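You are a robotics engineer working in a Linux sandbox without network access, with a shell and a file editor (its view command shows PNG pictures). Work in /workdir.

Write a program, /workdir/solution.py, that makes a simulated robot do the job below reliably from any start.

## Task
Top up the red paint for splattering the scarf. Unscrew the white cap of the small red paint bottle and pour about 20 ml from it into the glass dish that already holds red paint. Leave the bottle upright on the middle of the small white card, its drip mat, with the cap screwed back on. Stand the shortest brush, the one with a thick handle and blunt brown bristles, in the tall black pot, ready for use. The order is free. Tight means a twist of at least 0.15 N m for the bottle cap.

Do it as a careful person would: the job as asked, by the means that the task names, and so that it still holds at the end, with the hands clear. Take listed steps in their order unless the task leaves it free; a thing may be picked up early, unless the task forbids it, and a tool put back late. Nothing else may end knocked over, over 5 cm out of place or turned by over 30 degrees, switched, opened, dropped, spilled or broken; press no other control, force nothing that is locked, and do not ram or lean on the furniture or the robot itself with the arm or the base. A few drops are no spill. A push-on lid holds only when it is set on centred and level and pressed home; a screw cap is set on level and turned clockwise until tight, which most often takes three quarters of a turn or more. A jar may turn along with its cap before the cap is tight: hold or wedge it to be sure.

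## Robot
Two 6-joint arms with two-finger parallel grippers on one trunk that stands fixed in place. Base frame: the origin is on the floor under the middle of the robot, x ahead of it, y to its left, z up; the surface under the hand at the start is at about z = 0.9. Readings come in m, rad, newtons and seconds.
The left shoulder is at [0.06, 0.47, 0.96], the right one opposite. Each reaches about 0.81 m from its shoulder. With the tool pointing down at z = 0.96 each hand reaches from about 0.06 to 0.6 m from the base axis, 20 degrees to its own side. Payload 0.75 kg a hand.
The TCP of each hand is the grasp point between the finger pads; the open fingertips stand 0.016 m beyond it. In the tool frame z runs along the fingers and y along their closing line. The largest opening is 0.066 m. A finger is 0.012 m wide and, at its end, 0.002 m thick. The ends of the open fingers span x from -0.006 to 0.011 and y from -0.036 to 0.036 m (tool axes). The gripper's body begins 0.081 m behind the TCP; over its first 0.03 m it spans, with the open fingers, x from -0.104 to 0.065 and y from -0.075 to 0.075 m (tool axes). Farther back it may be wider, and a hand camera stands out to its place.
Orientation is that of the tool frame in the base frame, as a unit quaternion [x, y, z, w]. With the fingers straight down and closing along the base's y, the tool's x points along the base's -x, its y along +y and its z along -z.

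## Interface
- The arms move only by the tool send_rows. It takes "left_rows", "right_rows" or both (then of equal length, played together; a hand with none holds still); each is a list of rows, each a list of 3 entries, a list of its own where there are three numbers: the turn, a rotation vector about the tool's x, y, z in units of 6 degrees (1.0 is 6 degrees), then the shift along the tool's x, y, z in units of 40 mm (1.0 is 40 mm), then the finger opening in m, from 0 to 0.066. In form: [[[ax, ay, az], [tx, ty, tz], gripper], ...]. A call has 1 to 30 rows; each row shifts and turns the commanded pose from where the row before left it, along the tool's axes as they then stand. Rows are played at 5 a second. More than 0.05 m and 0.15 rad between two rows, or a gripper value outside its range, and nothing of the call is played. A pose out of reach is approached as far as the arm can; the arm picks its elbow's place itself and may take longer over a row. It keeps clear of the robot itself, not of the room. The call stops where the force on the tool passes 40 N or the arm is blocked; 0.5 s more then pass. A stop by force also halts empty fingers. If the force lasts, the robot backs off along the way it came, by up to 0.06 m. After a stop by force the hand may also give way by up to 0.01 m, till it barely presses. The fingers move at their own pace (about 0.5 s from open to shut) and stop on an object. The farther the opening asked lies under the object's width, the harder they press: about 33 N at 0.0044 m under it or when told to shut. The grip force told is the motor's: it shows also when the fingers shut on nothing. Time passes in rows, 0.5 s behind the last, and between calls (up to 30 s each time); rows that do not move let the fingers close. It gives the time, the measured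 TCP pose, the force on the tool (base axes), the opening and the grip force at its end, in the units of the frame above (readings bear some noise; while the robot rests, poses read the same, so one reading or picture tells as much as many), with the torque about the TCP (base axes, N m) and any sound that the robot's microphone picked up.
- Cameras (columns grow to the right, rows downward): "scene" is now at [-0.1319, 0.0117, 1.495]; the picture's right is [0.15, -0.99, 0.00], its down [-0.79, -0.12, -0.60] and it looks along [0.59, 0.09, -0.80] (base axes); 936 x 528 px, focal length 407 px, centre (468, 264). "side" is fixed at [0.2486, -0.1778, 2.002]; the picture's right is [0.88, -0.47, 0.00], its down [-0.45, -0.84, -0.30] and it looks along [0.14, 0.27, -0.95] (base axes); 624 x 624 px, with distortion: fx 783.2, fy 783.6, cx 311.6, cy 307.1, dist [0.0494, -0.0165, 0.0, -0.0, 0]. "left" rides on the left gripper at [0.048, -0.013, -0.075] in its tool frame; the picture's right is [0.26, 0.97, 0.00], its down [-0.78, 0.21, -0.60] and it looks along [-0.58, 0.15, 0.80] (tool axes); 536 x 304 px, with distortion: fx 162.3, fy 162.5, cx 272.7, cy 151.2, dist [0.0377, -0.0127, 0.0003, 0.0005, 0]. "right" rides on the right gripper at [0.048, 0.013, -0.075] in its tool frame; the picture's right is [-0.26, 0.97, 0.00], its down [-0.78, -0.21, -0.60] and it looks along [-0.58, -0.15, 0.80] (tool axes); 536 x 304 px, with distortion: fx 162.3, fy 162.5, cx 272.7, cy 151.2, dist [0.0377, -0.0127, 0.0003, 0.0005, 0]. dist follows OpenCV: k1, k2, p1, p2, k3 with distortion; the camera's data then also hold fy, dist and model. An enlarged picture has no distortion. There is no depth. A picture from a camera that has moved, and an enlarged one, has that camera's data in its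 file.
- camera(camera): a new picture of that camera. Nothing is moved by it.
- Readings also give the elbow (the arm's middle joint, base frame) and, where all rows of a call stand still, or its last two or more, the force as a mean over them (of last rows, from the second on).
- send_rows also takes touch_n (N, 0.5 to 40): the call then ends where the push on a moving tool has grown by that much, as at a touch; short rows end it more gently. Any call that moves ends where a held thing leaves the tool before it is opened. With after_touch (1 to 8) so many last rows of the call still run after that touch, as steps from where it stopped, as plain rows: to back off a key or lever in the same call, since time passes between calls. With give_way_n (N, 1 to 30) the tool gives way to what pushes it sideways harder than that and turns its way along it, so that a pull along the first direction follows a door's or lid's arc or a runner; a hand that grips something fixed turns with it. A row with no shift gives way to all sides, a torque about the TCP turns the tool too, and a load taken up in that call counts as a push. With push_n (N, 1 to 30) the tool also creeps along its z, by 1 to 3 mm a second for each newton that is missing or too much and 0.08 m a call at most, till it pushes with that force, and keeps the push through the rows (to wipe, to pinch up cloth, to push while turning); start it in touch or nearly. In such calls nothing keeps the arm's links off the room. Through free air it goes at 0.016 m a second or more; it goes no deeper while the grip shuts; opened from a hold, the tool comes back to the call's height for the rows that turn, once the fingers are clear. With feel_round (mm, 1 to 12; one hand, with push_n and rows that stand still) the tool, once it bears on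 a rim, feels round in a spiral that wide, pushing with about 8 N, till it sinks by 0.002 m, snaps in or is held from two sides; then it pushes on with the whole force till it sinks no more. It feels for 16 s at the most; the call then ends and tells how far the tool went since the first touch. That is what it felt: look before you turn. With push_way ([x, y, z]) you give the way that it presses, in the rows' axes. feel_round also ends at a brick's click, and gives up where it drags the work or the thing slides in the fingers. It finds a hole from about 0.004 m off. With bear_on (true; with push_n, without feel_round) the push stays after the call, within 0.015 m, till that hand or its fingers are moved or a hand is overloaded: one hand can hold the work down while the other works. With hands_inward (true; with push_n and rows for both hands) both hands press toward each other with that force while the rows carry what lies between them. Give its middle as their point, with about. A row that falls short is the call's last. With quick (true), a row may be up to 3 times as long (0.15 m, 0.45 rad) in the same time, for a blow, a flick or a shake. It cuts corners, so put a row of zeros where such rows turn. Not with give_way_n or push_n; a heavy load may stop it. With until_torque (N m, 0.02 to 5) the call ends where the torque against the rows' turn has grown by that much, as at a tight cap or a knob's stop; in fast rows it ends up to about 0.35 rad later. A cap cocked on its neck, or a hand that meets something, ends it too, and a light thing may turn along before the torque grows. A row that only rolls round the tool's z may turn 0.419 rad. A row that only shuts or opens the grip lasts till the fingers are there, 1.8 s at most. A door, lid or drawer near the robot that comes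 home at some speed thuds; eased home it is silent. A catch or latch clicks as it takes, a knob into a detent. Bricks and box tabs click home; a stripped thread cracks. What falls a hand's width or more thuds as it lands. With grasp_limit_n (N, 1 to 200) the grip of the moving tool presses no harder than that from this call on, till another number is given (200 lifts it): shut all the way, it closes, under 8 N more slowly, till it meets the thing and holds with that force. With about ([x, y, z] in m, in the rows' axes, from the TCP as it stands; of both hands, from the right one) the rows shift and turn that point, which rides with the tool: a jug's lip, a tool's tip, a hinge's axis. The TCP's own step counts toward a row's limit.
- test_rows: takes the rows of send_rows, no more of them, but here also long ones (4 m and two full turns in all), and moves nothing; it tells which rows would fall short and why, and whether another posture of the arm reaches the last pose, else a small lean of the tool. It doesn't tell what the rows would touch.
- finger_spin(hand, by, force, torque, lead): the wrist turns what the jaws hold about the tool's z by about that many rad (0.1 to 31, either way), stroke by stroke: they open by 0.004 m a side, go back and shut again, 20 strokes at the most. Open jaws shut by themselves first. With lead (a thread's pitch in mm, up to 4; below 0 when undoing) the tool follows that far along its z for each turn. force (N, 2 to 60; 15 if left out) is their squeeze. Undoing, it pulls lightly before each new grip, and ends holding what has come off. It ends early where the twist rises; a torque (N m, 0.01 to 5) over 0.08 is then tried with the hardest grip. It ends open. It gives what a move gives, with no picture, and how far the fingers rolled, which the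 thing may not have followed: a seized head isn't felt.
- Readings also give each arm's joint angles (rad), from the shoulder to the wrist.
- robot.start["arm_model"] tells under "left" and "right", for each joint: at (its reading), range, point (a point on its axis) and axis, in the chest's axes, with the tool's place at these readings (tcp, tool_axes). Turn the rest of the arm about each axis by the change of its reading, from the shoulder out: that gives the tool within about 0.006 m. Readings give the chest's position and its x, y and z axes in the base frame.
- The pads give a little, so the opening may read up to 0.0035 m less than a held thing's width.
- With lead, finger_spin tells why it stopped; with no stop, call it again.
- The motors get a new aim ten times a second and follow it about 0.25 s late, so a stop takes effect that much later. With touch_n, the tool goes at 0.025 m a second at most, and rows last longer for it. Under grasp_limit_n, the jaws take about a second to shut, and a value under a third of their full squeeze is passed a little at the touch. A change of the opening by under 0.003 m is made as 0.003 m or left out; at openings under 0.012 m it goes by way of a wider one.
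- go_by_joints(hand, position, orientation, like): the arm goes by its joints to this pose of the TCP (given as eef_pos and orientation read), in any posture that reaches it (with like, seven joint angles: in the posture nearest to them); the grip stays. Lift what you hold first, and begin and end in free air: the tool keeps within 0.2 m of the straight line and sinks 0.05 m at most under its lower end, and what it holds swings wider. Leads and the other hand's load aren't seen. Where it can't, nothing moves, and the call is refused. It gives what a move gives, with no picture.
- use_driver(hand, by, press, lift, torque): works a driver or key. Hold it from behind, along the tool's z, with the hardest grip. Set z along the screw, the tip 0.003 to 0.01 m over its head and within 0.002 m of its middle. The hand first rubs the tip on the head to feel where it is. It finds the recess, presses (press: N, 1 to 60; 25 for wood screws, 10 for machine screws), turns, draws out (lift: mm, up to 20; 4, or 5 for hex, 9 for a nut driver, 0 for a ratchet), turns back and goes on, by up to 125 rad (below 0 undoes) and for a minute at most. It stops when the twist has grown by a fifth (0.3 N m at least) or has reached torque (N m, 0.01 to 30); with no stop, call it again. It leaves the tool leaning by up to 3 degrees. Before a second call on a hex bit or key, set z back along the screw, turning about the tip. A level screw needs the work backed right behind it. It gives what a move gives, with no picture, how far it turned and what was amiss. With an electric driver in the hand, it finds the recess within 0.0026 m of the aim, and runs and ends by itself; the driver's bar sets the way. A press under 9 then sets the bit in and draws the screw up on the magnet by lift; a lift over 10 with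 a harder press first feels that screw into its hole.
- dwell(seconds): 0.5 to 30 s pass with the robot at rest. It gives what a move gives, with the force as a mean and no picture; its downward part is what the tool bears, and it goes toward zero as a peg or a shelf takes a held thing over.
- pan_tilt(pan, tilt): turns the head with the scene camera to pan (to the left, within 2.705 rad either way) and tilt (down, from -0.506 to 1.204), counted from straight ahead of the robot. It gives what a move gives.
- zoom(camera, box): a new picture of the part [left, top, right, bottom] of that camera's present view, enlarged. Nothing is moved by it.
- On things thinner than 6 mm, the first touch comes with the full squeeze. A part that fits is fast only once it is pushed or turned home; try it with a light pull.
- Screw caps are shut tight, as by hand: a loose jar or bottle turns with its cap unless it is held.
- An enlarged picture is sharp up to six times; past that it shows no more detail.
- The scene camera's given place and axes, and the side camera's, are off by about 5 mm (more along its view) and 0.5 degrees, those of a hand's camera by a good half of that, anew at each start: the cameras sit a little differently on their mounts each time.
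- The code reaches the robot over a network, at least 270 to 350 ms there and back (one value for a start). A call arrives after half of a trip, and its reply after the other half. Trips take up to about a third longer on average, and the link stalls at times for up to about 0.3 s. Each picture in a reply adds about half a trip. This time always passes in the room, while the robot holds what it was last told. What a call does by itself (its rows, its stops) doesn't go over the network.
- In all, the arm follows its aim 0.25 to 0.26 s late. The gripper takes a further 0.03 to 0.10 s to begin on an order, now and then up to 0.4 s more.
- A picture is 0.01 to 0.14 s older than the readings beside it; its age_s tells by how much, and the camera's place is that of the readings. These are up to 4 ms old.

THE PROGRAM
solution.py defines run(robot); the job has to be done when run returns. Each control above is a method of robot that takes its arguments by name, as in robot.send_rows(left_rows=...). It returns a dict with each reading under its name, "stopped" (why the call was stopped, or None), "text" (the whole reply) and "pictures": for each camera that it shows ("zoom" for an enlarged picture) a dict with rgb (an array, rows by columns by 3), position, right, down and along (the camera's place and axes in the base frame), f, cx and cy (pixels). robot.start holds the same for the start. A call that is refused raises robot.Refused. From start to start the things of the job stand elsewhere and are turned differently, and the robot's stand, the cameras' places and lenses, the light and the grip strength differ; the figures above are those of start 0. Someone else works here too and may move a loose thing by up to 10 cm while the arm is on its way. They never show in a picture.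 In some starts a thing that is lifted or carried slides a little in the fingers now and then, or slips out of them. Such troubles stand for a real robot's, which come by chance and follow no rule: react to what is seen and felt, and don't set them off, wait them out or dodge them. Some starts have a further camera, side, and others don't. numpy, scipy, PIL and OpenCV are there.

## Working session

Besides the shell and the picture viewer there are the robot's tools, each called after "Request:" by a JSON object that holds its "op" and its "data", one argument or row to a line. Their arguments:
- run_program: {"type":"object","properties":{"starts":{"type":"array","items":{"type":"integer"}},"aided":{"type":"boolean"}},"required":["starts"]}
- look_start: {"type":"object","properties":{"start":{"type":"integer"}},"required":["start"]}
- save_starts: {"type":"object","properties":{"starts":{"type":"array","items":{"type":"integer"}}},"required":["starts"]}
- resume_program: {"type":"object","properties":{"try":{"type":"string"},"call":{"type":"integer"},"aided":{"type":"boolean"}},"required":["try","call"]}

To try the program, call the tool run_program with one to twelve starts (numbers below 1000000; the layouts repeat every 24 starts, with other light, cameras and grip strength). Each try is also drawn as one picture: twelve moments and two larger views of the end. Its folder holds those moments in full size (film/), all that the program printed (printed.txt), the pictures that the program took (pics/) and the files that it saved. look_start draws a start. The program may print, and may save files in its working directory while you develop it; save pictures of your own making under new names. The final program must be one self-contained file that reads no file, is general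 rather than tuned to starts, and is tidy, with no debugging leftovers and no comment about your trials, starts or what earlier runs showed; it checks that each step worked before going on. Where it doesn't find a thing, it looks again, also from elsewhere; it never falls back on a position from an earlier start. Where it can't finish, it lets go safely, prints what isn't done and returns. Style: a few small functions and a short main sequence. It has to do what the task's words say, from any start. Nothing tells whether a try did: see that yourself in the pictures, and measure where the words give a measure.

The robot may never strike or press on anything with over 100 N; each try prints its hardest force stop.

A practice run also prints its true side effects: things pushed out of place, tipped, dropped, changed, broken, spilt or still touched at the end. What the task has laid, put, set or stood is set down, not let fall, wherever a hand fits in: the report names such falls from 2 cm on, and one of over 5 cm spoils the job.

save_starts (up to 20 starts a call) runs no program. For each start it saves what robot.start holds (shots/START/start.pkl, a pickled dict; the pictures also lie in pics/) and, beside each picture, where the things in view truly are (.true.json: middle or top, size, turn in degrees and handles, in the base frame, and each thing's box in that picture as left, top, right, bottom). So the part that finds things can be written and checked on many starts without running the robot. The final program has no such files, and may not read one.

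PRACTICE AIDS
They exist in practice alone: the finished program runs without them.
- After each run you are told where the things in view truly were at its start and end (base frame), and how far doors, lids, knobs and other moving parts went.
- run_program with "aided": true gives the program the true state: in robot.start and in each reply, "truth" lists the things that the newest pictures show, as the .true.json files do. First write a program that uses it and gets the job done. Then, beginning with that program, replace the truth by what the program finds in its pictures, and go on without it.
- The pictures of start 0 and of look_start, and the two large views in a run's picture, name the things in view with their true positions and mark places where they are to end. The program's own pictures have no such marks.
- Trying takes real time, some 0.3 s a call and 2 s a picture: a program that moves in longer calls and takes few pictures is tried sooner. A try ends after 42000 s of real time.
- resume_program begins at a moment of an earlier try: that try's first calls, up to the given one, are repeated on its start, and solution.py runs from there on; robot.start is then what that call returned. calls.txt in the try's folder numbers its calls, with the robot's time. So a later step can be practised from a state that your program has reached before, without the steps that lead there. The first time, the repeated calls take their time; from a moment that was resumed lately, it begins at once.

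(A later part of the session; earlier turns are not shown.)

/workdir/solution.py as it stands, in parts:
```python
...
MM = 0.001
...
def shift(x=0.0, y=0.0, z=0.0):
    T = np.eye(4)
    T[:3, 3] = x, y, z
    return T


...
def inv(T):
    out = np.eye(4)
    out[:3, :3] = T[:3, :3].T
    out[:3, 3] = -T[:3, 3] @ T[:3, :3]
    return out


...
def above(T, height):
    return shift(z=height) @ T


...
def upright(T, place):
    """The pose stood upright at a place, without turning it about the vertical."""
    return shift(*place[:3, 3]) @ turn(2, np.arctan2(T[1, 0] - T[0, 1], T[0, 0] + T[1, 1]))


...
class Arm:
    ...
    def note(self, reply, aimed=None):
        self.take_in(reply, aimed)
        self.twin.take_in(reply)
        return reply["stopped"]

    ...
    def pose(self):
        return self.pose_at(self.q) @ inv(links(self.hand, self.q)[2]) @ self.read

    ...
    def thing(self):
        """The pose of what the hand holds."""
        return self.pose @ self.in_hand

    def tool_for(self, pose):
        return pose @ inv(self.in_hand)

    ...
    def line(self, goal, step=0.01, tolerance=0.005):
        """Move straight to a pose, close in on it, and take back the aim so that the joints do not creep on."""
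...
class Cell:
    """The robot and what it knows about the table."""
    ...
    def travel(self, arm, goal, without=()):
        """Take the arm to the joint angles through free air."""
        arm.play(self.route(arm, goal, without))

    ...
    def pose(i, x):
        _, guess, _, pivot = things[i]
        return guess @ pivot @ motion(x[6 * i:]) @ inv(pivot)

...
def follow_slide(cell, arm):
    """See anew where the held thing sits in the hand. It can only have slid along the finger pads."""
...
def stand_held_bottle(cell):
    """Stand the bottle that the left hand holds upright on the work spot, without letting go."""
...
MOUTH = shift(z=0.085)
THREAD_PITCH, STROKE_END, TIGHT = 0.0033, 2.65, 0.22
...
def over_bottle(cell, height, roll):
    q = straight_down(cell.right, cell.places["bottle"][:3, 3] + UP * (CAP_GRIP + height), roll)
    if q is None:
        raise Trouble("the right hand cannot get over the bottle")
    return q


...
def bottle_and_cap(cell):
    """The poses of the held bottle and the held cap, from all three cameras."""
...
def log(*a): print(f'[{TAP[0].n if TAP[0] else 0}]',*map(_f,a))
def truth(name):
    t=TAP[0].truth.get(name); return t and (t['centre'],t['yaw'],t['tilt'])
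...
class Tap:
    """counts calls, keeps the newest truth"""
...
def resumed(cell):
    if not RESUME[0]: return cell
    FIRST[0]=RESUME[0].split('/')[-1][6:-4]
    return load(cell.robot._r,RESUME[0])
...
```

```bash
cd /workdir; cat src/j_pour.py src/k_main.py dev/t20.py dev/build.py dev/core.py; cat dev/hooks.py
```

```text
# ---------------------------------------------------------------- pouring

LIP = shift(0.01, 0, 0.094)
DISH_RADIUS, WANTED, POUR_LIFT = 0.0313, 20.0, 0.066
ML_PER_M = np.pi * DISH_RADIUS**2 * 1e6


def pour_pose(dish, heading, lean, tilt):
    """The bottle with its lip over the dish, its x axis along the heading, then tilted towards heading + lean."""
    height = np.interp(tilt / DEG, [0, 45, 60, 70, 80, 100], [160, 108, 84, 71, 63, 60]) * MM
    return shift(*dish[:3, 3]) @ turn(2, heading + lean) @ shift(-0.006, 0, height) @ turn(1, tilt) @ inv(LIP) @ turn(2, -lean)


def far_wall(view, dish, heights):
    """Points on the far side of the dish's inner wall, by height and direction."""
    away = np.arctan2(*(dish - view.pose)[1::-1, 3]) + np.linspace(-50, 50, 41) * DEG
    ring = DISH_RADIUS * np.stack([np.cos(away), np.sin(away), 0 * away], 1)
    return dish[:3, 3] + ring + heights[:, None, None] * UP


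def paint_level(cell):
    """The height of the paint in the dish: the lowest edge that runs all along the far wall."""
    view = cell.zoom(cell.places["dish"][:3, 3] + UP * 0.02, 0.04)
    dish, held = fit_on_table(view, "dish", cell.places["dish"], 20)
    heights = np.arange(8, 33, 0.1) * MM
    wall = sample(view.lab, view.project(far_wall(view, dish, heights)))
    edge = np.minimum(np.linalg.norm(wall[10:] - wall[:-10], axis=2), 15).mean(1)
    peaks = [i for i in range(8, len(edge) - 8) if edge[i] > 4.5 and edge[i] == edge[i - 8:i + 9].max()]
    log("level", held, [(heights[i + 5] / MM, edge[i]) for i in peaks])  #D
    if held < 0.55 or not peaks or apart(dish, cell.places["dish"]) > 0.004:
        raise Trouble("the paint in the dish cannot be seen where it was")
    near = slice(peaks[0] - 8, peaks[0] + 9)
    return np.average(heights[5:][near], weights=np.maximum(edge[near] - 0.6 * edge[peaks[0]], 0))


def hides_dish(cell, q):
    """Whether the left arm at these joint angles is between the head and the dish."""
    view = copy(cell.camera)
    view.blockers = carry(inv(view.pose), cell.left.balls(q)) + [0, 0, 0, 0.015]
    return view.hidden(apply(inv(view.pose) @ cell.places["dish"], circle(34, 30, 16))).any()


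def plan_pour(cell):
    """The tool's pose for a tilt of the bottle over the dish, and an upright pose beside it that leaves the dish in view."""
    arm, dish = cell.left, cell.places["dish"]
    facing = turn(2, -np.arctan2(*arm.in_hand[2, 1::-1]))
    plans = []
    for heading, lean in product(np.arange(-60, 31, 15) * DEG, np.arange(-60, 61, 15) * DEG):
        def tilted(tilt, heading=heading, lean=lean):
            return arm.tool_for(pour_pose(dish, heading, lean, tilt) @ facing)
        way = [arm.pose] + [tilted(tilt * DEG) for tilt in (0, 25, 45, 60, 80, 105)]
        plans.append((best_way(cell, arm, [way], ["bottle"], arm.q)[0] * (1 - 0.05 * abs(heading)), tilted))
    for score, tilted in sorted(plans, key=first_item, reverse=True)[:8]:
        sides = [shift(x, y) @ tilted(0) for y in (-0.1, 0.1, -0.14, 0.14, 0.18) for x in (-0.04, 0)]
        sides = [T for T in sides if not any(hides_dish(cell, q) for q in arm.postures(T))]
        aside, way, _ = best_way(cell, arm, [[arm.pose, T, tilted(0)] for T in sides], ["bottle"], arm.q)
        log("pour plan", score, aside, np.array(tilted.__defaults__) / DEG)  #D
        if min(score, aside) > 0.004:
            return tilted, way[1]
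    raise Trouble("there is no room to pour")


def pour_portion(arm, tilted, aside, tilt):
    """Tilt the bottle over the dish for a moment and bring it back upright beside it."""
    angles = np.r_[np.linspace(0, tilt - 12 * DEG, 16)[1:], tilt - np.array([8, 5, 3, 1.5, 0.5, 0]) * DEG]
    try:
        arm.trace(between(arm.pose, tilted(0), 0.015, 0.06) + [tilted(a) for a in angles])
        arm.wait(1.5)
        log("tilt", tilt / DEG, twist(inv(tilted(tilt)) @ arm.pose) / MM, truth("paint bottle"))  #D
    finally:
        angles = np.linspace(angle_between(arm.thing[:3, 2], UP), 0, 16)[1:]
        arm.trace([tilted(a) for a in angles] + between(tilted(0), aside, 0.015, 0.06))


def pour(cell):
    """Pour in portions of growing tilt, reading the dish's level after each, until about the wanted amount is in."""
    arm = cell.left
    arm.check_hold("body")
    if cell.right.holds and apart(cell.right.pose, cell.hold) < 0.1:
        hold_cap_aside(cell)
    arm.line(above(cell.hold, POUR_LIFT), 0.015, 0.01)
    survey(cell, "dish")
    tilted, aside = plan_pour(cell)
    arm.line(aside, 0.015, 0.01)
    cell.first_level = cell.first_level or paint_level(cell)
    rate, poured = 3.0, 0
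    while True:
        before, poured = poured, (paint_level(cell) - cell.first_level) * ML_PER_M
        log("poured", poured)  #D
        if poured > WANTED - 2:
            return
        if cell.tilt > 112 * DEG:
            raise Trouble("the bottle gives no more paint")
        rate = max(0.6 * rate, 0.5) if poured - before < 1 and before > 2 else rate
        follow_slide(cell, arm)
        cell.tilt += np.clip((WANTED - 1.5 - poured) / rate, 0.2, 6 if poured < 1 else 4) * DEG
        pour_portion(arm, tilted, aside, cell.tilt)
# ---------------------------------------------------------------- the job

def withdraw(cell, arm):
    """Open an empty hand, draw it back from what it is near and park it."""
    if not arm.grip or cell.room(arm)(arm.q) < 0.01:
        with suppress(Trouble):
            let_go(arm)
    cell.park(arm)


def recover(cell):
    """After a mishap, put a carried brush or bottle back and get empty hands out of the way."""
    for arm in cell.arms[::-1]:
        with suppress(Trouble):
            arm.wait()
            arm.check_hold()
        with suppress(Trouble):
            if arm.holds in cell.places:
                put_down(cell, arm, cell.places[arm.holds], look=False)
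            if not arm.holds:
                withdraw(cell, arm)


def free_hands(cell):
    """Set down the cap, if it is still held, and the bottle, and take the hands away."""
    left, right = cell.arms
    if right.holds == "cap":
        hold_cap_aside(cell)
        right.line(above(right.pose, TABLE - (right.thing @ shift(z=0.077))[2, 3]), 0.003, 2 * MM)
    withdraw(cell, right)
    if left.holds == "body":
        stand_held_bottle(cell)
    withdraw(cell, left)


def attempt(cell, step, tries=4):
    """Do a step, recovering from mishaps in between. Tells whether it worked."""
    if skip(step):  #D
        return True  #D
    for _ in range(tries):
        try:
            save(cell, step)  #D
            step(cell)
            return True
        except (Trouble, cell.robot.Refused) as trouble:
            print(f"{step.__name__}: {trouble}")
            recover(cell)
    return False


def run(robot):
    robot = Tap(robot)  #D
    cell = Cell(robot)
    cell = resumed(cell)  #D
    ready = attempt(cell, prepare)
    brush = ready and attempt(cell, stand_brush)
    opened = ready and attempt(cell, open_bottle)
    poured = opened and attempt(cell, pour)
    closed = opened and attempt(cell, close_bottle)
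    clear = attempt(cell, free_hands)
    placed = ready and clear and (closed or not opened) and attempt(cell, place_bottle)
    results = {"standing the brush in the pot": brush, "pouring the paint": poured, "screwing the cap back on": closed,
               "standing the bottle on the card": placed, "taking the hands clear": clear}
    undone = [what for what, done in results.items() if not done]
    print("Not done: " + ", ".join(undone) if undone else "The job is done.")
from core import *
import json,glob,sys,time
from mont import mont
def pic(f):
    d=json.load(open(f[:-4]+'.json')); d['rgb']=cv2.imread(f)[...,::-1].copy()
    if 'dist' in d: d['dist']=np.array(d['dist'],float)
    return d
SL=np.array(list(product(np.arange(-12,30,1.0)*MM,np.arange(-14,15,1.5)*MM,np.arange(-20,21,2)*DEG)))
def mats(P): return np.array([shift(x,0,z)@turn(1,s) for x,z,s in P])
COARSE=mats(SL)
# x faces the camera
PAIRS=[(grid(0,[-12,0,12],2),grid(0,[-12,0,12],-4.5)),
       (grid(3,[-15.5,15.5],[2,4]),grid(3,[-18,18],[2,4])),
       (grid(0,[-8.5,8.5],[92,97]),grid(0,[-12,12],[92,97])),
       (grid(9.5,[-3,3],91),grid(9.5,[-3,3],97)),
       (grid(16,[-4,4],70),grid(16.5,[-4,4],63))]
OUT=revolved([(17, 1, 17, 65), (10.2, 78, 10.2, 93)], [(10.2, 94.3, 1), (16.9, 65.6, 0), (16.4, 0.3, -1)], 3)
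ims=[];lab=[]
for run in sys.argv[1:]:
    cell=load(None,glob.glob(f'/workdir/runs/{run}/c*_pour.pkl')[0]); arm=cell.left
    st=pickle.load(open(f'/workdir/shots/{int(run.split("start")[1])}/start.pkl','rb'))
    class R: start=st
    C=inv(Arm(R,'left').read)@View(st['pictures']['left']).read@motion(arm.error[9:])
    fs=sorted(glob.glob(f'/workdir/runs/{run}/pics/*_left.png'))
    n=int(glob.glob(f'/workdir/runs/{run}/c*_pour.pkl')[0].split('/c')[-1][:4])
    fs=[f for f in fs if int(f.split('/')[-1][:3])>n+25][:12]
    H=turn(1,-np.pi/2)@shift(z=-.04); eye=apply(inv(H),C[:3,3]); H=H@turn(2,np.arctan2(eye[1],eye[0]))
    log(run,'in_hand',twist(arm.in_hand@inv(H))[:3]/MM,apply(arm.in_hand,UP*.04)/MM,arm.in_hand[:3,2])
    for f in fs:
        v=View(pic(f)); t0=time.time(); v.pose=C; v.blockers=carry(inv(C),hand_balls(.029))+[0,0,0,.002]; v.blockers=v.blockers[v.blockers[:,2]>v.blockers[:,3]+.005]
        l=np.log(cv2.GaussianBlur(v.rgb,(0,0),1.5).astype(np.float32)+6); red=np.clip((l[...,0]-l[...,1]-0.25)/0.7,0,1)
        T=inv(C)@COARSE@H
        def at(p): return sample(red,v.pixels(p@T[:,:3,:3].transpose(0,2,1)+T[:,None,:3,3])).mean(1)
        parts=np.array([at(a)-at(b) for a,b in PAIRS]); sc=parts.mean(0)-0.1*abs(SL[:,2]); k=sc.argmax()
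        g=COARSE[k]@H
        s=[(v,OUT,lambda x: inv(C)@motion(x)@g)]
        x=refine(s,np.zeros(6),np.array([.002,.001,.002,.01,.03,.01]),(5,3,2)); P=motion(x)@g
        log(f[-12:-9],SL[k]/MM,parts[:,k],apply(P,UP*.04)/MM,P[:3,2],support(s,x),time.time()-t0)
        im=v.rgb[...,::-1].copy()
        for a in expected_edges(v,OUT,inv(C)@P)[1]: cv2.circle(im,tuple(np.round(a).astype(int)),2,(0,255,0),-1)
        ims.append(im[:520,400:780]); lab.append(f[-12:-9])
cv2.imwrite('m.png',mont(ims[:12]+ims[12::3],8,.55,lab[:12]+lab[12::3]))
"""build.py [final | RUN CALL]: solution.py as one file, with or without the development hooks"""
import sys,glob,re
parts=[open(f).read().strip('\n') for f in sorted(glob.glob('/workdir/src/*.py'))]
s='\n\n\n'.join(parts)+'\n'
if sys.argv[1:]==['final']: s=''.join(l for l in s.splitlines(True) if not l.rstrip().endswith('#D'))
else: s+='\n\n'+open('/workdir/dev/hooks.py').read()
if len(sys.argv)>2: s+=f'\nRESUME[0]="{glob.glob(f"/workdir/runs/{sys.argv[1]}/c{int(sys.argv[2]):04d}_*.pkl")[0]}"\n'
open('/workdir/solution.py','w').write(s)
import glob as _g
for _f in sorted(_g.glob('/workdir/src/*.py'))+['/workdir/dev/hooks.py']:
    exec(compile(open(_f).read(), _f, 'exec'))
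import pickle, time as _time
np.set_printoptions(precision=2, suppress=True, linewidth=170, legacy='1.25')
NM={'card':'blank gift card','pot':'brush pot','dish':'red paint dish','bottle':'paint bottle','brush':'stencil brush'}
TAP=[None]; SKETCH=[True]
def _f(a):
    if isinstance(a,float) or isinstance(a,np.floating): return f'{a:.4g}'
    if isinstance(a,np.ndarray): return np.array2string(a,precision=3 if abs(a).max()<1.01 else 1)
    if isinstance(a,(list,tuple)): return '['+' '.join(_f(b) for b in a)+']'
    return str(a)
def log(*a): print(f'[{TAP[0].n if TAP[0] else 0}]',*map(_f,a))
def truth(name):
    t=TAP[0].truth.get(name); return t and (t['centre'],t['yaw'],t['tilt'])
def sketch(sightings,x):
    if not (TAP[0] and SKETCH[0]): return
    views=[]
    for v,_,_ in sightings:
        if not any(v is w for w in views): views.append(v)
    ims=[]
    for v in views:
        px=np.vstack([expected_edges(v,o,p(x))[1] for w,o,p in sightings if w is v])
        im=v.rgb[...,::-1].copy()
        for a in px: cv2.circle(im,tuple(np.round(a*8).astype(int)),9,(0,255,0),-1,cv2.LINE_AA,3)
        c=(px.min(0)+px.max(0))/2 if len(px) else v.size/2; h=int(min(max(150,np.ptp(px,axis=0).max()*.65 if len(px) else 999),v.size[1]/2))
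        c=np.clip(c,h,v.size-h).astype(int)
        ims.append(cv2.resize(im[c[1]-h:c[1]+h,c[0]-h:c[0]+h],(330,330),interpolation=cv2.INTER_AREA))
    TAP[0].k+=1; cv2.imwrite(f'fit_{TAP[0].n:04d}_{TAP[0].k:03d}.jpg',np.hstack(ims))
class Tap:
    """counts calls, keeps the newest truth"""
    def __init__(s,robot,n=0): s._r=robot; s.n=n; s.k=0; s.start=robot.start; s.Refused=robot.Refused; s.truth={}; s.last=None; s._t(robot.start); TAP[0]=s
    def _t(s,r):
        seen=set()
        for t in r.get('truth',[]):
            if t['name'] not in seen: s.truth[t['name']]=t; seen.add(t['name'])
    def __getattr__(s,k):
        if k.startswith('_'): raise AttributeError(k)
        f=getattr(s._r,k)
        def g(**kw):
            s.n+=1; r=f(**kw); s._t(r)
            if 'time_s' in r and 'left_opening' in r: s.last=r
            if r.get('stopped'): print(f'[{s.n}] {k} STOPPED:',str(r['stopped'])[:200])
            for key in r:
                if 'sound' in key or 'heard' in key: print(f'[{s.n}] SOUND',key,r[key])
            return r
        return g
RESUME=[None]; FIRST=[None]; INJECT={}
def skip(step):
    if FIRST[0] and step.__name__!=FIRST[0]: return True
    FIRST[0]=None; return False
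def resumed(cell):
    if not RESUME[0]: return cell
    FIRST[0]=RESUME[0].split('/')[-1][6:-4]
    return load(cell.robot._r,RESUME[0])
def truth_in_hand(arm):
    t=TAP[0].truth.get(NM.get(arm.holds,{'body':'paint bottle','cap':'bottle cap'}.get(arm.holds)))
    return t and ('true',apply(inv(arm.pose),np.array(t['centre']))/MM,t['tilt'])
def save(cell,step):
    r=cell.robot; name=f'c{r.n:04d}_{step.__name__}'
    d={k:v for k,v in vars(cell).items() if k not in('robot','left','right','arms')}
    arms=[{k:v for k,v in vars(a).items() if k not in('robot','twin')} for a in cell.arms]
    d['camera']=cell.camera and vars(cell.camera)
    pickle.dump((d,arms,r.n,r.truth),open(name+'.pkl','wb'))
    print('==',name,'call',r.n,'t',r.last and r.last['time_s'])
def load(robot,path):
    d,arms,n,truth=pickle.load(open(path,'rb'))
    r=None
    if robot is not None: r=Tap(robot,n); r.truth={**truth,**r.truth}
    cell=Cell.__new__(Cell); vars(cell).update(d); cell.robot=r
    if d['camera']: cell.camera=View.__new__(View); vars(cell.camera).update(d['camera'])
    cell.left,cell.right=cell.arms=Arm.__new__(Arm),Arm.__new__(Arm)
    for a,v,t in zip(cell.arms,arms,cell.arms[::-1]): vars(a).update(v); a.robot=r; a.twin=t
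    return cell
```

```bash
cd /workdir; ls runs | tail -12; ls runs/025_start3 | head -50; grep -v search runs/025_start3/printed.txt | sed -n '/c0383/,$p' | head -60; nproc
```

```text
018_start1
019_start1
020_start1
021_start1
022_start1
023_start1
023_start2
024_start2
025_start3
025_start4
025_start5
025_start6
c0000_prepare.pkl
c0071_stand_brush.pkl
c0181_open_bottle.pkl
c0290_pour.pkl
c0383_close_bottle.pkl
c0440_close_bottle.pkl
c0453_close_bottle.pkl
c0463_close_bottle.pkl
c0473_free_hands.pkl
c0480_free_hands.pkl
c0486_free_hands.pkl
c0492_free_hands.pkl
calls.txt
film
film.png
fit_0006_001.jpg
fit_0007_002.jpg
fit_0008_003.jpg
fit_0009_004.jpg
fit_0010_005.jpg
fit_0011_006.jpg
fit_0011_007.jpg
fit_0066_008.jpg
fit_0067_009.jpg
fit_0068_010.jpg
fit_0069_011.jpg
fit_0070_012.jpg
fit_0071_013.jpg
fit_0071_014.jpg
fit_0073_015.jpg
fit_0076_016.jpg
fit_0077_017.jpg
fit_0078_018.jpg
fit_0079_019.jpg
fit_0080_020.jpg
fit_0081_021.jpg
fit_0082_022.jpg
fit_0083_023.jpg
fit_0083_024.jpg
fit_0088_025.jpg
fit_0096_026.jpg
fit_0108_027.jpg
fit_0112_028.jpg
fit_0127_029.jpg
fit_0128_030.jpg
fit_0129_031.jpg
fit_0130_032.jpg
fit_0131_033.jpg
fit_0132_034.jpg
fit_0132_035.jpg
== c0383_close_bottle call 383 t 777.8
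[386] line left [-3.7 -1.4  1.6]
[389] held body [ 0.4 -0.5 -0.9  0.  12.5 -5.4] 0.7405 [true [-6.5  6.2 -4.2] 1]
[394] line left [ 1.1  0.4 -1. ]
[397] line left [ 0.248 -0.285 -1.006]
[400] held cap [ 0.7  1.  -1.   1.2 -2.2 -0.4] 0.9053 [true [-0.4 -6.   0.6] 1]
[402] line right [-2.1  0.9  0.8]
[410] line right [-0.3 -0.  -2.7]
[415] pair [0.6965 0.8633] [-3.5 -1.2 30.9] [ 0.018 -0.007  1.   ] [0.002 0.001 1.   ] 0.9004
[422] line right [-1.   0.6  0. ]
[427] pair [0.6961 0.8531] [-1.5  0.6 26.8] [ 0.011 -0.008  1.   ] [ 0.006 -0.001  1.   ] 0.9003
[433] line right [-0.9 -1.1  1.8]
[438] pair [0.5829 0.4085] [-4.3 -4.5  8.4] [-0.01   0.001  1.   ] [0.015 0.006 1.   ] 0.8988
close_bottle: the cap does not sit on the neck
== c0440_close_bottle call 440 t 856.1
[442] line left [-0.   0.1 -1.1]
[445] held cap [ -3.8  -0.1  -8.3  -2.4 501.5   0.8] 0.6246 [true [-3.1 -4.8 -6.5] 29]
[450] line right [-0.234  0.269  0.798]
close_bottle: the right arm cannot follow its way
== c0453_close_bottle call 453 t 870.6
[455] line left [ 0.217  0.025 -0.254]
[458] held cap [ 0.6  0.2 -1.  -1.6 -0.7  0.9] 0.6421 [true [-2.7 -4.8 -5.5] 31]
[460] line right [0.2 0.3 2.8]
close_bottle: the right arm cannot follow its way
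== c0463_close_bottle call 463 t 882.0
[465] line left [-0.221 -0.783  0.548]
[468] held cap [-0.4  0.2  0.1 -2.4 -9.4  1.4] 0.6421 [true [-3.  -5.1 -5.8] 32]
[470] line right [-0.7  0.6 -4.4]
close_bottle: the right arm cannot follow its way
== c0473_free_hands call 473 t 893.7
[477] line right [-0.166  0.04  -0.015]
[478] send_rows STOPPED: stopped in row 9 (right hand): the force on the tool passed its limit at 50 N (the readings are from after the stop); the commanded pose is now the measured one
free_hands: the right arm was stopped (stopped in row 9 (right hand): the force on the tool passed its limit at 50 N (the readings are from after the stop); the commanded pose is now the measured one)
== c0480_free_hands call 480 t 914.1
[483] line right [ 0.5 -0.2  2.8]
[484] send_rows STOPPED: stopped in row 10 (right hand): the force on the tool passed its limit at 50 N (the readings are from after the stop); the commanded pose is now the measured one
free_hands: the right arm was stopped (stopped in row 10 (right hand): the force on the tool passed its limit at 50 N (the readings are from after the stop); the commanded pose is now the measured one)
== c0486_free_hands call 486 t 926.2
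[489] line right [-2.3 -1.7  2.2]
[490] send_rows STOPPED: stopped in row 10 (right hand): the force on the tool passed its limit at 51 N (the readings are from after the stop); the commanded pose is now the measured one
free_hands: the right arm was stopped (stopped in row 10 (right hand): the force on the tool passed its limit at 51 N (the readings are from after the stop); the commanded pose is now the measured one)
== c0492_free_hands call 492 t 938.4
[495] line right [-0.8 -2.2  2.8]
[496] send_rows STOPPED: stopped in row 10 (right hand): the force on the tool passed its limit at 42 N (the readings are from after the stop); the commanded pose is now the measured one
free_hands: the right arm was stopped (stopped in row 10 (right hand): the force on the tool passed its limit at 42 N (the readings are from after the stop); the commanded pose is now the measured one)
Not done: screwing the cap back on, standing the bottle on the card, taking the hands clear
2
```

View /workdir/start0/pics/000_scene.png

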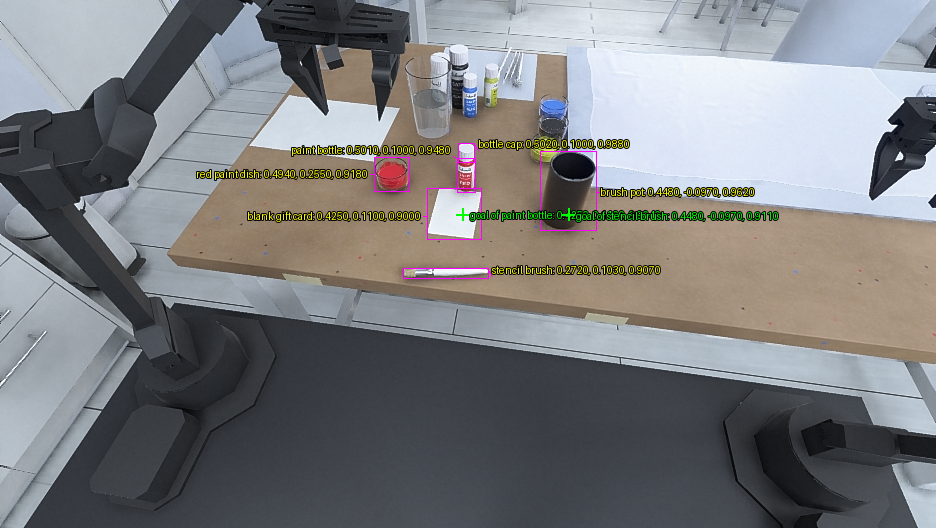

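```bash
cd /workdir; cat dev/fm.py; python dev/fm.py 025_start3 415,427,438; sed -n 410,440p runs/025_start3/calls.txt | cut -c1-260; for s in 4 5 6; do grep -v search runs/025_start$s/printed.txt | sed -n '/close_bottle call/,$p' | head -32 | cut -c1-200; done
```

```text
import sys,glob,cv2,numpy as np
d=sys.argv[1]; ims=[]
for c in sys.argv[2].split(','):
    for f in sorted(glob.glob(f'/workdir/runs/{d}/fit_{int(c):04d}_*.jpg'))[-1:]:
        im=cv2.imread(f); im=np.pad(im,((0,0),(0,990-im.shape[1]),(0,0))); cv2.putText(im,c,(5,20),0,.7,(0,255,255),2); ims.append(im)
if len(ims)%2: ims.append(0*ims[0])
cv2.imwrite('/workdir/dev/m.png',np.vstack([np.hstack(ims[i:i+2]) for i in range(0,len(ims),2)]))
410 823.8 s send_rows
411 825.1 s dwell
412 825.5 s camera
413 827.0 s dwell
414 827.3 s camera
415 827.8 s zoom
416 829.7 s send_rows
417 830.7 s send_rows
418 831.9 s send_rows
419 832.9 s send_rows
420 833.9 s send_rows
421 834.9 s send_rows
422 835.9 s send_rows
423 837.3 s dwell
424 837.6 s camera
425 839.1 s dwell
426 839.4 s camera
427 839.9 s zoom
428 843.9 s send_rows
429 844.9 s send_rows
430 846.0 s send_rows
431 847.0 s send_rows
432 848.0 s send_rows
433 849.0 s send_rows
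434 850.4 s dwell
435 850.7 s camera
436 852.2 s dwell
437 852.5 s camera
438 853.0 s zoom
439 854.7 s dwell
440 856.1 s dwell
== c0371_close_bottle call 371 t 745.4
[374] line left [ 0.3  2.  -0.1]
[377] held body [  4.9  -1.1   3.2  -0.2 -99.4  -3.1] 0.6746 [true [  8.4   2.6 -14.7] 3]
[379] line left [-0.326 -0.66  -0.348]
[389] line left [-2.2 -1.1 -2.9]
[392] held cap [ -1.5  -0.8  -2.1  -0.3 -16.6  -0. ] 0.9318 [true [-4.9  1.5  4.1] 0]
[394] line right [-1.4 -0.4 -0.3]
[402] line right [-0.592 -0.641 -0.472]
[407] pair [0.4641 0.8792] [ 1.  -1.6 36.8] [0.009 0.013 1.   ] [-0.021 -0.012  1.   ] 0.8947
[411] line right [-0.592 -0.052 -0.435]
[416] pair [0.5028 0.8543] [ 0.5  1.3 23.6] [ 0.019 -0.014  1.   ] [-0.015 -0.017  1.   ] 0.8964
[420] send_rows STOPPED: stopped in row 1 (right hand): the force on the tool passed its limit at 43 N (the readings are from after the stop); the commanded pose is now the measured one
close_bottle: the right arm was stopped (stopped in row 1 (right hand): the force on the tool passed its limit at 43 N (the readings are from after the stop); the commanded pose is now the measured on
== c0422_close_bottle call 422 t 819.1
[428] line left [ 0.2  1.  -2.1]
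[431] held cap [ -0.3   0.4  -2.2   0.9 -33.6   0. ] 0.9565 [true [-5.2 -3.1  3.1] 3]
[433] line right [1.1 0.4 0.8]
[441] line right [ 0.771 -0.002 -0.809]
[446] pair [0.52 0.8264] [ 6.9  0.5 34.3] [ 0.    -0.003  1.   ] [ 0.006 -0.027  1.   ] 0.8984
[449] line right [ 0.5  0.9 -1.2]
[454] pair [0.515 0.8741] [-2.   0.2 27.1] [-0.006  0.015  1.   ] [ 0.003 -0.023  1.   ] 0.897
[460] line right [ 0.3 -0.4  2.1]
[465] pair [0.4471 0.8552] [-1.8 -0.2 26.5] [-0.004  0.013  1.   ] [ 0.018 -0.028  0.999] 0.8995
[468] line right [ 0.3 -0.6  1.1]
[473] pair [0.5257 0.8255] [ 2.8  0.5 20.9] [ 0.025 -0.013  1.   ] [ 0.014 -0.024  1.   ] 0.904
[483] line right [-1.6 -0.4 -5.4]
[488] pair [0.4815 0.4435] [3.1 2.9 1.8] [-0.    -0.037  0.999] [ 0.021 -0.001  1.   ] 0.9013
[489] send_rows STOPPED: stopped in row 27 (right hand): the torque grew by the amount asked; the commanded pose is now the measured one
[490] tighten 2.59 0.1637 True
[491] tighten 5.097 0.04902 False
close_bottle: the right hand does not hold the cap
[498] line right [-8.6  2.  -1.4]
== c0343_close_bottle call 343 t 714.0
[345] line left [ 1.7  0.6 -0.3]
[348] held body [ 0.2 -0.2 -0.2  0.2  6.5 -3.8] 0.7669 [true [-7.6  2.4 -3.5] 0]
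[353] line left [ 0.5 -0.3 -1.3]
[363] line left [ 0.  -0.4  4.8]
[366] held cap [-0.1 -0.7 -1.2  0.7 -5.   0. ] 0.9375 [true [-3.4  1.7  5.7] 1]
[368] line right [-1.5  1.1 -1.5]
[373] line right [0.387 0.028 0.018]
[378] pair [0.7594 0.8533] [ 3.7 -2.2 37.7] [0.022 0.014 1.   ] [-0.007 -0.012  1.   ] 0.9008
[384] line right [-0.118 -0.678  0.966]
[389] pair [0.6995 0.8784] [-0.4 -1.6 27.4] [0.018 0.016 1.   ] [-0.009 -0.009  1.   ] 0.9006
[393] send_rows STOPPED: stopped in row 1 (right hand): the force on the tool passed its limit at 40 N (the readings are from after the stop); the commanded pose is now the measured one
close_bottle: the right arm was stopped (stopped in row 1 (right hand): the force on the tool passed its limit at 40 N (the readings are from after the stop); the commanded pose is now the measured on
== c0395_close_bottle call 395 t 788.4
[405] line left [ 0.9 -0.3  4.3]
[408] held cap [ 0.  -0.2 -2.3  1.3 33.7 -0.1] 0.9495 [true [-3.6 -1.5  4.1] 0]
[410] line right [-0.  -0.2  4.8]
[415] line right [ 0.1  0.2 -1.5]
[420] pair [0.7204 0.875] [ 3.1 -3.1 35.8] [0.02  0.026 0.999] [ 0.006 -0.003  1.   ] 0.9008
[427] line right [-0.24  -0.761  0.046]
[432] pair [0.7073 0.8693] [-0.3 -1.4 26.7] [0.023 0.031 0.999] [ 0.009 -0.004  1.   ] 0.9013
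[435] line right [ 0.1 -0.6  2. ]
[440] pair [0.5882 0.7616] [-4.3 -0.7 -2.7] [0.014 0.013 1.   ] [0.015 0.009 1.   ] 0.9049
[441] tighten 2.999 -7.142e-05 False
[442] tighten 5.304 0.0475 False
[446] tighten 8.297 0.06456 False
[447] send_rows STOPPED: stopped in row 13 (right hand): the torque grew by the amount asked; the commanded pose is now the measured one
[448] tighten 9.515 0.4017 True
[453] pair [0.5987 0.6066] [ 0.4 -0.4 -2.2] [0.034 0.039 0.999] [ 0.076 -0.049  0.996] 0.9051
[456] line right [-1.  -1.9  2.9]
== c0456_free_hands call 456 t 882.1
[468] line left [-0.3 -0.5  4.4]
== c0369_close_bottle call 369 t 752.9
[371] line left [-1.8 -0.8 -2.9]
[374] held body [ 0.1  0.1 -0.   0.1  1.9 -1.9] 0.8134 [true [-6.3 -1.7  5. ] 2]
[380] line left [-0.6 -0.6 -1.3]
[383] line left [0.2 0.1 1.2]
[386] held cap [ 0.3 -1.5 -0.4  0.9 -7.1  0.3] 0.9406 [true [2.1 1.5 4.5] 1]
[388] line right [-2.1 -0.9  0.2]
[398] line right [-0.6  0.1  1.8]
[403] pair [0.6714 0.8487] [-0.4 -1.6 37. ] [0.007 0.003 1.   ] [-0.014 -0.008  1.   ] 0.9026
[407] line right [-0.2 -0.6  1.2]
[412] pair [0.6714 0.9007] [-0.8 -0.7 28.2] [ 0.005 -0.001  1.   ] [-0.014 -0.003  1.   ] 0.9024
[415] line right [ 0.165  0.23  -0.222]
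[420] pair [0.5916 0.8442] [0.  0.3 2.3] [-0.003  0.004  1.   ] [-0.016 -0.01   1.   ] 0.9023
[421] tighten 2.995 0.05788 False
[422] send_rows STOPPED: stopped in row 19 (right hand): the torque grew by the amount asked; the commanded pose is now the measured one
[423] tighten 4.741 0.4883 True
[428] pair [0.6879 0.7767] [ 0.  -0.3 -1.5] [-0.003  0.01   1.   ] [-0.006 -0.008  1.   ] 0.9008
[431] line right [-0.2 -1.5 -3.2]
== c0431_free_hands call 431 t 851.6
[435] line left [-0.172  0.412  0.493]
[438] line left [ 0.633 -0.845 -0.248]
== c0442_place_bottle call 442 t 893.8
[455] look bottle [ 1.2 -1.6  0.  -0.   0.  -0. ] 0.6907
[460] line left [-0.8  1.6 -1.4]
[462] look bottle [ 0.378 -0.028  0.     0.     0.    -0.   ] 0.6196
[467] line left [ 0.259  0.39  -0.965]
[468] grasp bottle left 0.029 18.2
[470] line left [ 0.2 -0.4 -5.4]
[473] held bottle [  0.7  -0.   -2.9   4.3 -11.2  -3.5] 0.8165 [true [25.3  4.5 34.1] 1]
[477] held bottle [ -0.3  -0.    0.6  -0.2 -17.7   0.2] 0.8547 [true [22.7  3.  34.7] 0]
[480] line left [-0.897 -0.237 -0.339]
[486] line left [-0.5  1.3  2.2]
```

View /workdir/dev/m.png

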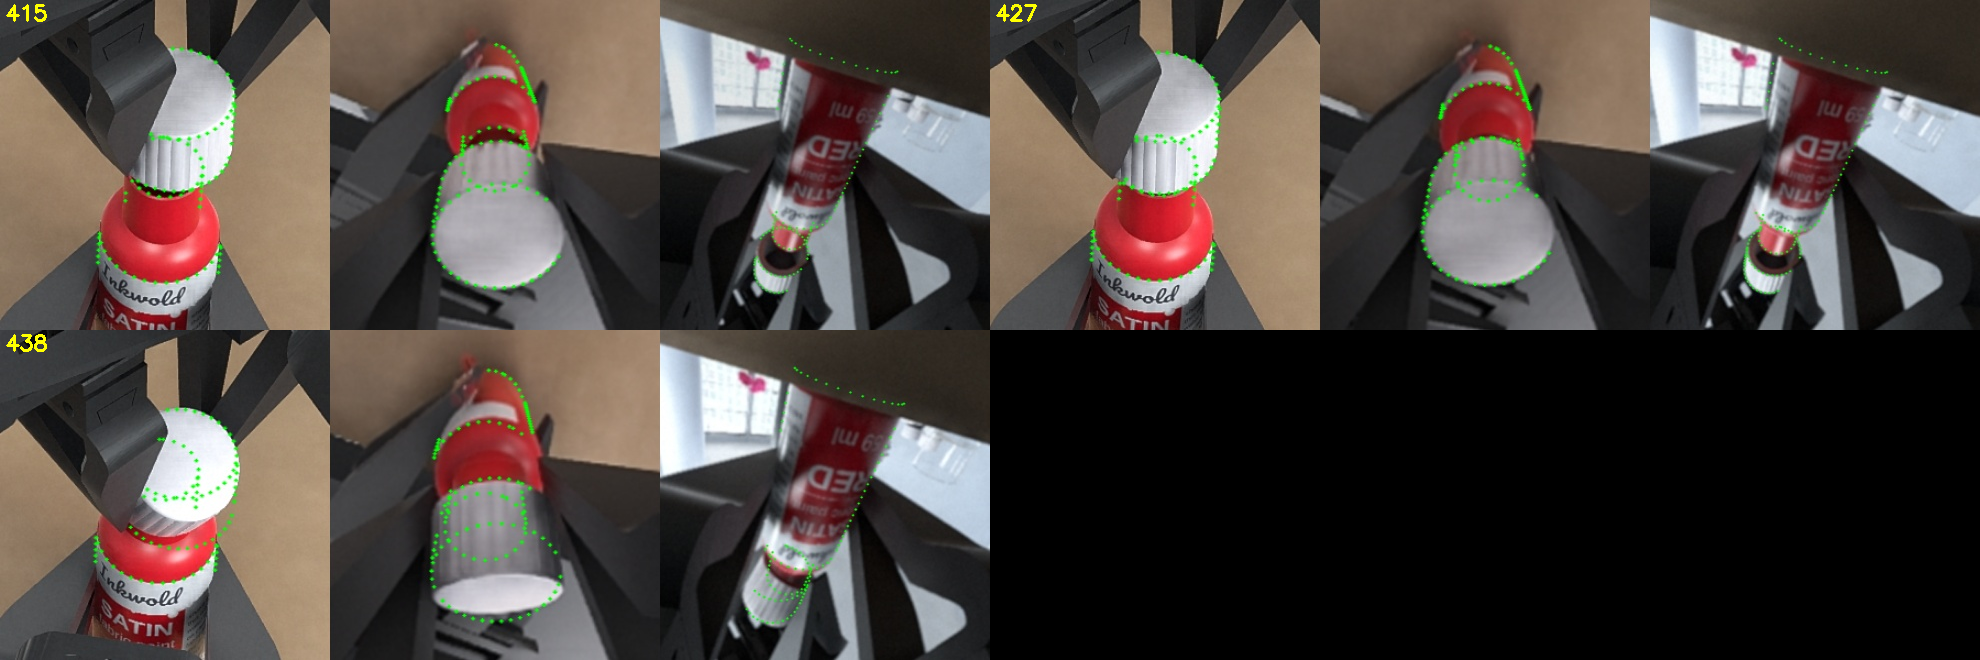

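```bash
cd /workdir; cat > dev/x1.py <<'EOF'

def run(robot):
    robot = Tap(robot); cell = resumed(Cell(robot)); left, right = cell.arms
    stand_held_bottle(cell)
    follow_slide(cell, right)
    right.line(above(right.pose, left.thing[2, 3] + 0.045 - right.thing[2, 3]), tolerance=0.01)
    cell.travel(right, over_bottle(cell, 0.045, -STROKE_END), ["bottle"])
    bottle = left.thing
    right.line(right.tool_for(above(upright(right.thing, bottle), 0.03)), 0.007, MM)
    for off in [(0,0),(2.5,0),(0,2.5),(-3,0),(0,-3.5)]:
        bottle, cap = (upright(T, T @ MOUTH) @ inv(MOUTH) for T in bottle_and_cap(cell))
        right.in_hand = inv(right.pose) @ cap
        right.line(shift(*np.array(off)*MM) @ right.tool_for(above(upright(right.thing, bottle), 0.022)), 0.007, MM)
        log('offset', off, right.pose[:3,0])
        bottle_and_cap(cell)
        start, l0 = right.pose, left.pose
        r = robot.send_rows(right_rows=[[[0,0,0],[0,0,0],0.0]]*10, push_n=6, feel_round=5)
        right.note(r, np.delete(r['right_joint angles'],2))
        print(r['text'][:1500])
        log('went', (right.pose-start)[:3,3]/MM, (left.pose-l0)[:3,3]/MM, truth('bottle cap'), truth('paint bottle'))
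        bottle_and_cap(cell)
        log(truth('bottle cap'), truth('paint bottle'))
        right.line(above(right.pose, start[2,3]+0.006-right.pose[2,3]), 0.003, 0.004)
        log('lifted', (left.pose-l0)[:3,3]/MM)
EOF
python dev/build.py 025_start3 383; cat dev/x1.py >> solution.py
```

```text
(no output)
```

Request:
{"op": "resume_program", "data": {
  "try": "025_start3",
  "call": 383,
  "aided": true
}}

```text
start 3: the program crashed; ended at 903 s after 91 calls; force stops 0; side effects: red bottle is still touched; red bottle/cap is still touched; picture: runs/026_start3/film.png
truly, at the start (base frame, m): paint bottle middle [0.501, 0.1, 0.948], turned -90.0 degrees; red paint dish middle [0.508, 0.249, 0.918], turned 75.0 degrees; blank gift card middle [0.425, 0.11, 0.9], turned 0.0 degrees; stencil brush middle [0.385, -0.101, 0.907], turned 84.0 degrees; brush pot middle [0.485, -0.062, 0.962], turned 82.0 degrees; test sheet middle [0.66, 0.46, 0.9], its own corners [[0.56, 0.612, 0.9], [0.55, 0.315, 0.9], [0.76, 0.308, 0.9], [0.77, 0.605, 0.902]], 100% lying open
truly, at the end (base frame, m): paint bottle middle [0.277, -0.032, 0.948], turned -113.0 degrees; red paint dish middle [0.508, 0.249, 0.918], turned 75.0 degrees; blank gift card middle [0.425, 0.11, 0.9], turned 0.0 degrees; stencil brush middle [0.501, -0.06, 0.98], turned 12.0 degrees; brush pot middle [0.485, -0.062, 0.962], turned 82.0 degrees; bottle cap middle [0.28, -0.029, 1.005], turned -15.0 degrees; yellow paint dish middle [0.631, -0.062, 0.918], turned 70.0 degrees; black paint dish middle [0.712, -0.075, 0.918], turned 30.0 degrees
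 0] [ 0.79   0.613 -0.   ]
[448] pair [0.5876 0.8571] [ 3.2 -1.7 20.9] [0.006 0.007 1.   ] [-0.014 -0.021  1.   ] 0.9
[2] send_rows STOPPED: stopped in row 10 (right hand): it sank and bears again, or is held from two sides; the commanded pose is now the measured one
time_s: 879.3
left_eef_pos: [0.2779, -0.0462, 0.9434]
left_orientation: [0.081, 0.703, -0.082, 0.702]
left_ft_force: [0.9, 1.6, 0.1]
left_mean force: [-0.44, 3.23, 0.36]
left_moment: [0.11, 0.29, -0.33]
left_opening: 0.0278
left_grip_force: 32.2
left_joint angles: [1.52, 0.737, 0.0, 1.557, 1.384, -1.36, -0.827]
left_elbow: [0.0721, 0.2251, 1.142]
right_eef_pos: [0.2751, -0.0281, 1.0059]
right_orientation: [0.953, 0.297, -0.01, -0.059]
right_ft_force: [-1.1, -1.5, -0.5]
right_mean force: [4.66, 6.03, 12.21]
right_moment: [-0.01, -0.09, 0.02]
right_opening: 0.0287
right_grip_force: 31.9
right_joint angles: [1.079, 0.422, 0.0, 1.164, 0.098, 1.484, -2.674]
right_elbow: [0.144, -0.314, 1.2089]
right joints allow a turn about the tool's z of: [5.585, -0.349]
the right tool went since the first touch: [-0.0015, 0.0011, -0.0075]
chest position: [-0.0002, -0.0001, 0.9601]
chest axes: [[1.0, 0.0, 0.0], [0.0, 1.0, 0.0], [0.0, 0.0, 1.0]]
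head pan, tilt: [0.0, 0.749]
stopped in row 10 (right hand): it sank and bears again, or is held from two sides; the commanded pose is now the measured one
[448] went [ -1.4   3.2 -12.1] [ 0.159  0.457 -0.793] [[0.281 -0.033 1.01] -14 1] [[0.278 -0.032 0.948] -113 1]
[453] pair [0.5475 0.4265] [ 2.5  2.4 12.8] [0.007 0.016 1.   ] [ 0.005 -0.006  1.   ] 0.8983
[453] [[0.282 -0.028 1] -15 21] [[0.279 -0.031 0.947] -112 0]
[455] line right [0.398 0.094 0.332]
[455] lifted [-0.053  0.593 -0.816]
[460] pair [0.5771 0.4338] [ 1.7  2.  33. ] [0.021 0.014 1.   ] [-0.001  0.009  1.   ] 0.8972
[467] line right [ 0.  -1.4 -3.9]
[467] offset [0 2.5] [0.789 0.614 0.023]
[472] pair [0.5968 0.3942] [ 4.3  2.3 15.6] [-0.006  0.016  1.   ] [0.016 0.024 1.   ] 0.8995
Traceback (most recent call last):
  File "solution.py", line 1642, in run
    bottle_and_cap(cell)
    ~~~~~~~~~~~~~~^^^^^^
  File "solution.py", line 1282, in bottle_and_cap
    raise Trouble("the cap and the bottle's neck cannot be made out")
<run_path>.Trouble: the cap and the bottle's neck cannot be made out
```

```bash
cd /workdir; cat runs/026_start3/printed.txt | grep -v '^left_\|chest\|elbow\|head pan' | cut -c1-220; python dev/fm.py 026_start3 $(grep pair runs/026_start3/printed.txt | sed 's/\[\([0-9]*\)\].*/\1/' | paste -sd,)
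```

```text
[386] line left [-3.7 -0.9 -1.5]
[389] held body [ 0.4 -0.4 -1.   0.  11.5 -5.1] 0.7405 [true [-6.3  5.9 -4.1] 1]
[394] line left [ 0.623  0.03  -0.805]
[397] line left [ 0.8 -1.4  0. ]
[400] held cap [ 1.   0.7 -1.1  1.5 -0.6 -0.3] 0.8842 [true [-0.3 -6.3  0.6] 1]
[402] line right [-2.1  0.6  0.9]
[413] line right [ 0.1 -1.3  0.7]
[418] pair [0.6814 0.8864] [-1.7 -3.3 29.2] [0.006 0.009 1.   ] [0.002 0.003 1.   ] 0.9024
[424] line right [ 0.146  0.461 -0.206]
[424] offset [0 0] [ 0.794  0.607 -0.035]
[429] pair [0.6552 0.8699] [-0.2  0.3 22.7] [0.002 0.007 1.   ] [-0.009  0.006  1.   ] 0.9017
[1] send_rows STOPPED: stopped in row 10 (right hand): it sank and bears again, or is held from two sides; the commanded pose is now the measured one
time_s: 852.1
right_eef_pos: [0.2742, -0.0306, 0.998]
right_orientation: [0.953, 0.299, -0.02, -0.05]
right_ft_force: [-8.2, -14.6, -8.0]
right_mean force: [4.81, 9.39, 12.08]
right_moment: [0.36, -0.24, -0.03]
right_opening: 0.0287
right_grip_force: 31.9
right_joint angles: [1.075, 0.435, 0.0, 1.171, 0.101, 1.496, -2.681]
right joints allow a turn about the tool's z of: [5.585, -0.349]
the right tool went since the first touch: [-0.0014, -0.0038, -0.0161]
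stopped in row 10 (right hand): it sank and bears again, or is held from two sides; the commanded pose is now the measured one
[429] went [ -1.   -2.3 -23.4] [-1.4 -0.9 -2.2] [[0.279 -0.031 1.014] -16 1] [[0.28 -0.031 0.95] -113 1]
[434] pair [0.5763 0.8346] [-0.1 -0.2  2.1] [ 0.026 -0.008  1.   ] [-0.013 -0.032  0.999] 0.9004
[434] [[0.279 -0.033 0.991] -14 1] [[0.278 -0.032 0.948] -113 1]
[436] line right [-0.4  0.1 -1.6]
[436] lifted [-1.2 -0.7 -1.3]
[441] pair [0.6897 0.8582] [-0.2 -0.2 29.1] [ 0.01  -0.004  1.   ] [-0.016 -0.034  0.999] 0.9003
[443] line right [ 0.6 -1.6 -1.6]
[443] offset [2.5 0] [ 0.79   0.613 -0.   ]
[448] pair [0.5876 0.8571] [ 3.2 -1.7 20.9] [0.006 0.007 1.   ] [-0.014 -0.021  1.   ] 0.9
[2] send_rows STOPPED: stopped in row 10 (right hand): it sank and bears again, or is held from two sides; the commanded pose is now the measured one
time_s: 879.3
right_eef_pos: [0.2751, -0.0281, 1.0059]
right_orientation: [0.953, 0.297, -0.01, -0.059]
right_ft_force: [-1.1, -1.5, -0.5]
right_mean force: [4.66, 6.03, 12.21]
right_moment: [-0.01, -0.09, 0.02]
right_opening: 0.0287
right_grip_force: 31.9
right_joint angles: [1.079, 0.422, 0.0, 1.164, 0.098, 1.484, -2.674]
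right joints allow a turn about the tool's z of: [5.585, -0.349]
the right tool went since the first touch: [-0.0015, 0.0011, -0.0075]
stopped in row 10 (right hand): it sank and bears again, or is held from two sides; the commanded pose is now the measured one
[448] went [ -1.4   3.2 -12.1] [ 0.159  0.457 -0.793] [[0.281 -0.033 1.01] -14 1] [[0.278 -0.032 0.948] -113 1]
[453] pair [0.5475 0.4265] [ 2.5  2.4 12.8] [0.007 0.016 1.   ] [ 0.005 -0.006  1.   ] 0.8983
[453] [[0.282 -0.028 1] -15 21] [[0.279 -0.031 0.947] -112 0]
[455] line right [0.398 0.094 0.332]
[455] lifted [-0.053  0.593 -0.816]
[460] pair [0.5771 0.4338] [ 1.7  2.  33. ] [0.021 0.014 1.   ] [-0.001  0.009  1.   ] 0.8972
[467] line right [ 0.  -1.4 -3.9]
[467] offset [0 2.5] [0.789 0.614 0.023]
[472] pair [0.5968 0.3942] [ 4.3  2.3 15.6] [-0.006  0.016  1.   ] [0.016 0.024 1.   ] 0.8995
Traceback (most recent call last):
  File "solution.py", line 1642, in run
    bottle_and_cap(cell)
    ~~~~~~~~~~~~~~^^^^^^
  File "solution.py", line 1282, in bottle_and_cap
    raise Trouble("the cap and the bottle's neck cannot be made out")
<run_path>.Trouble: the cap and the bottle's neck cannot be made out
```

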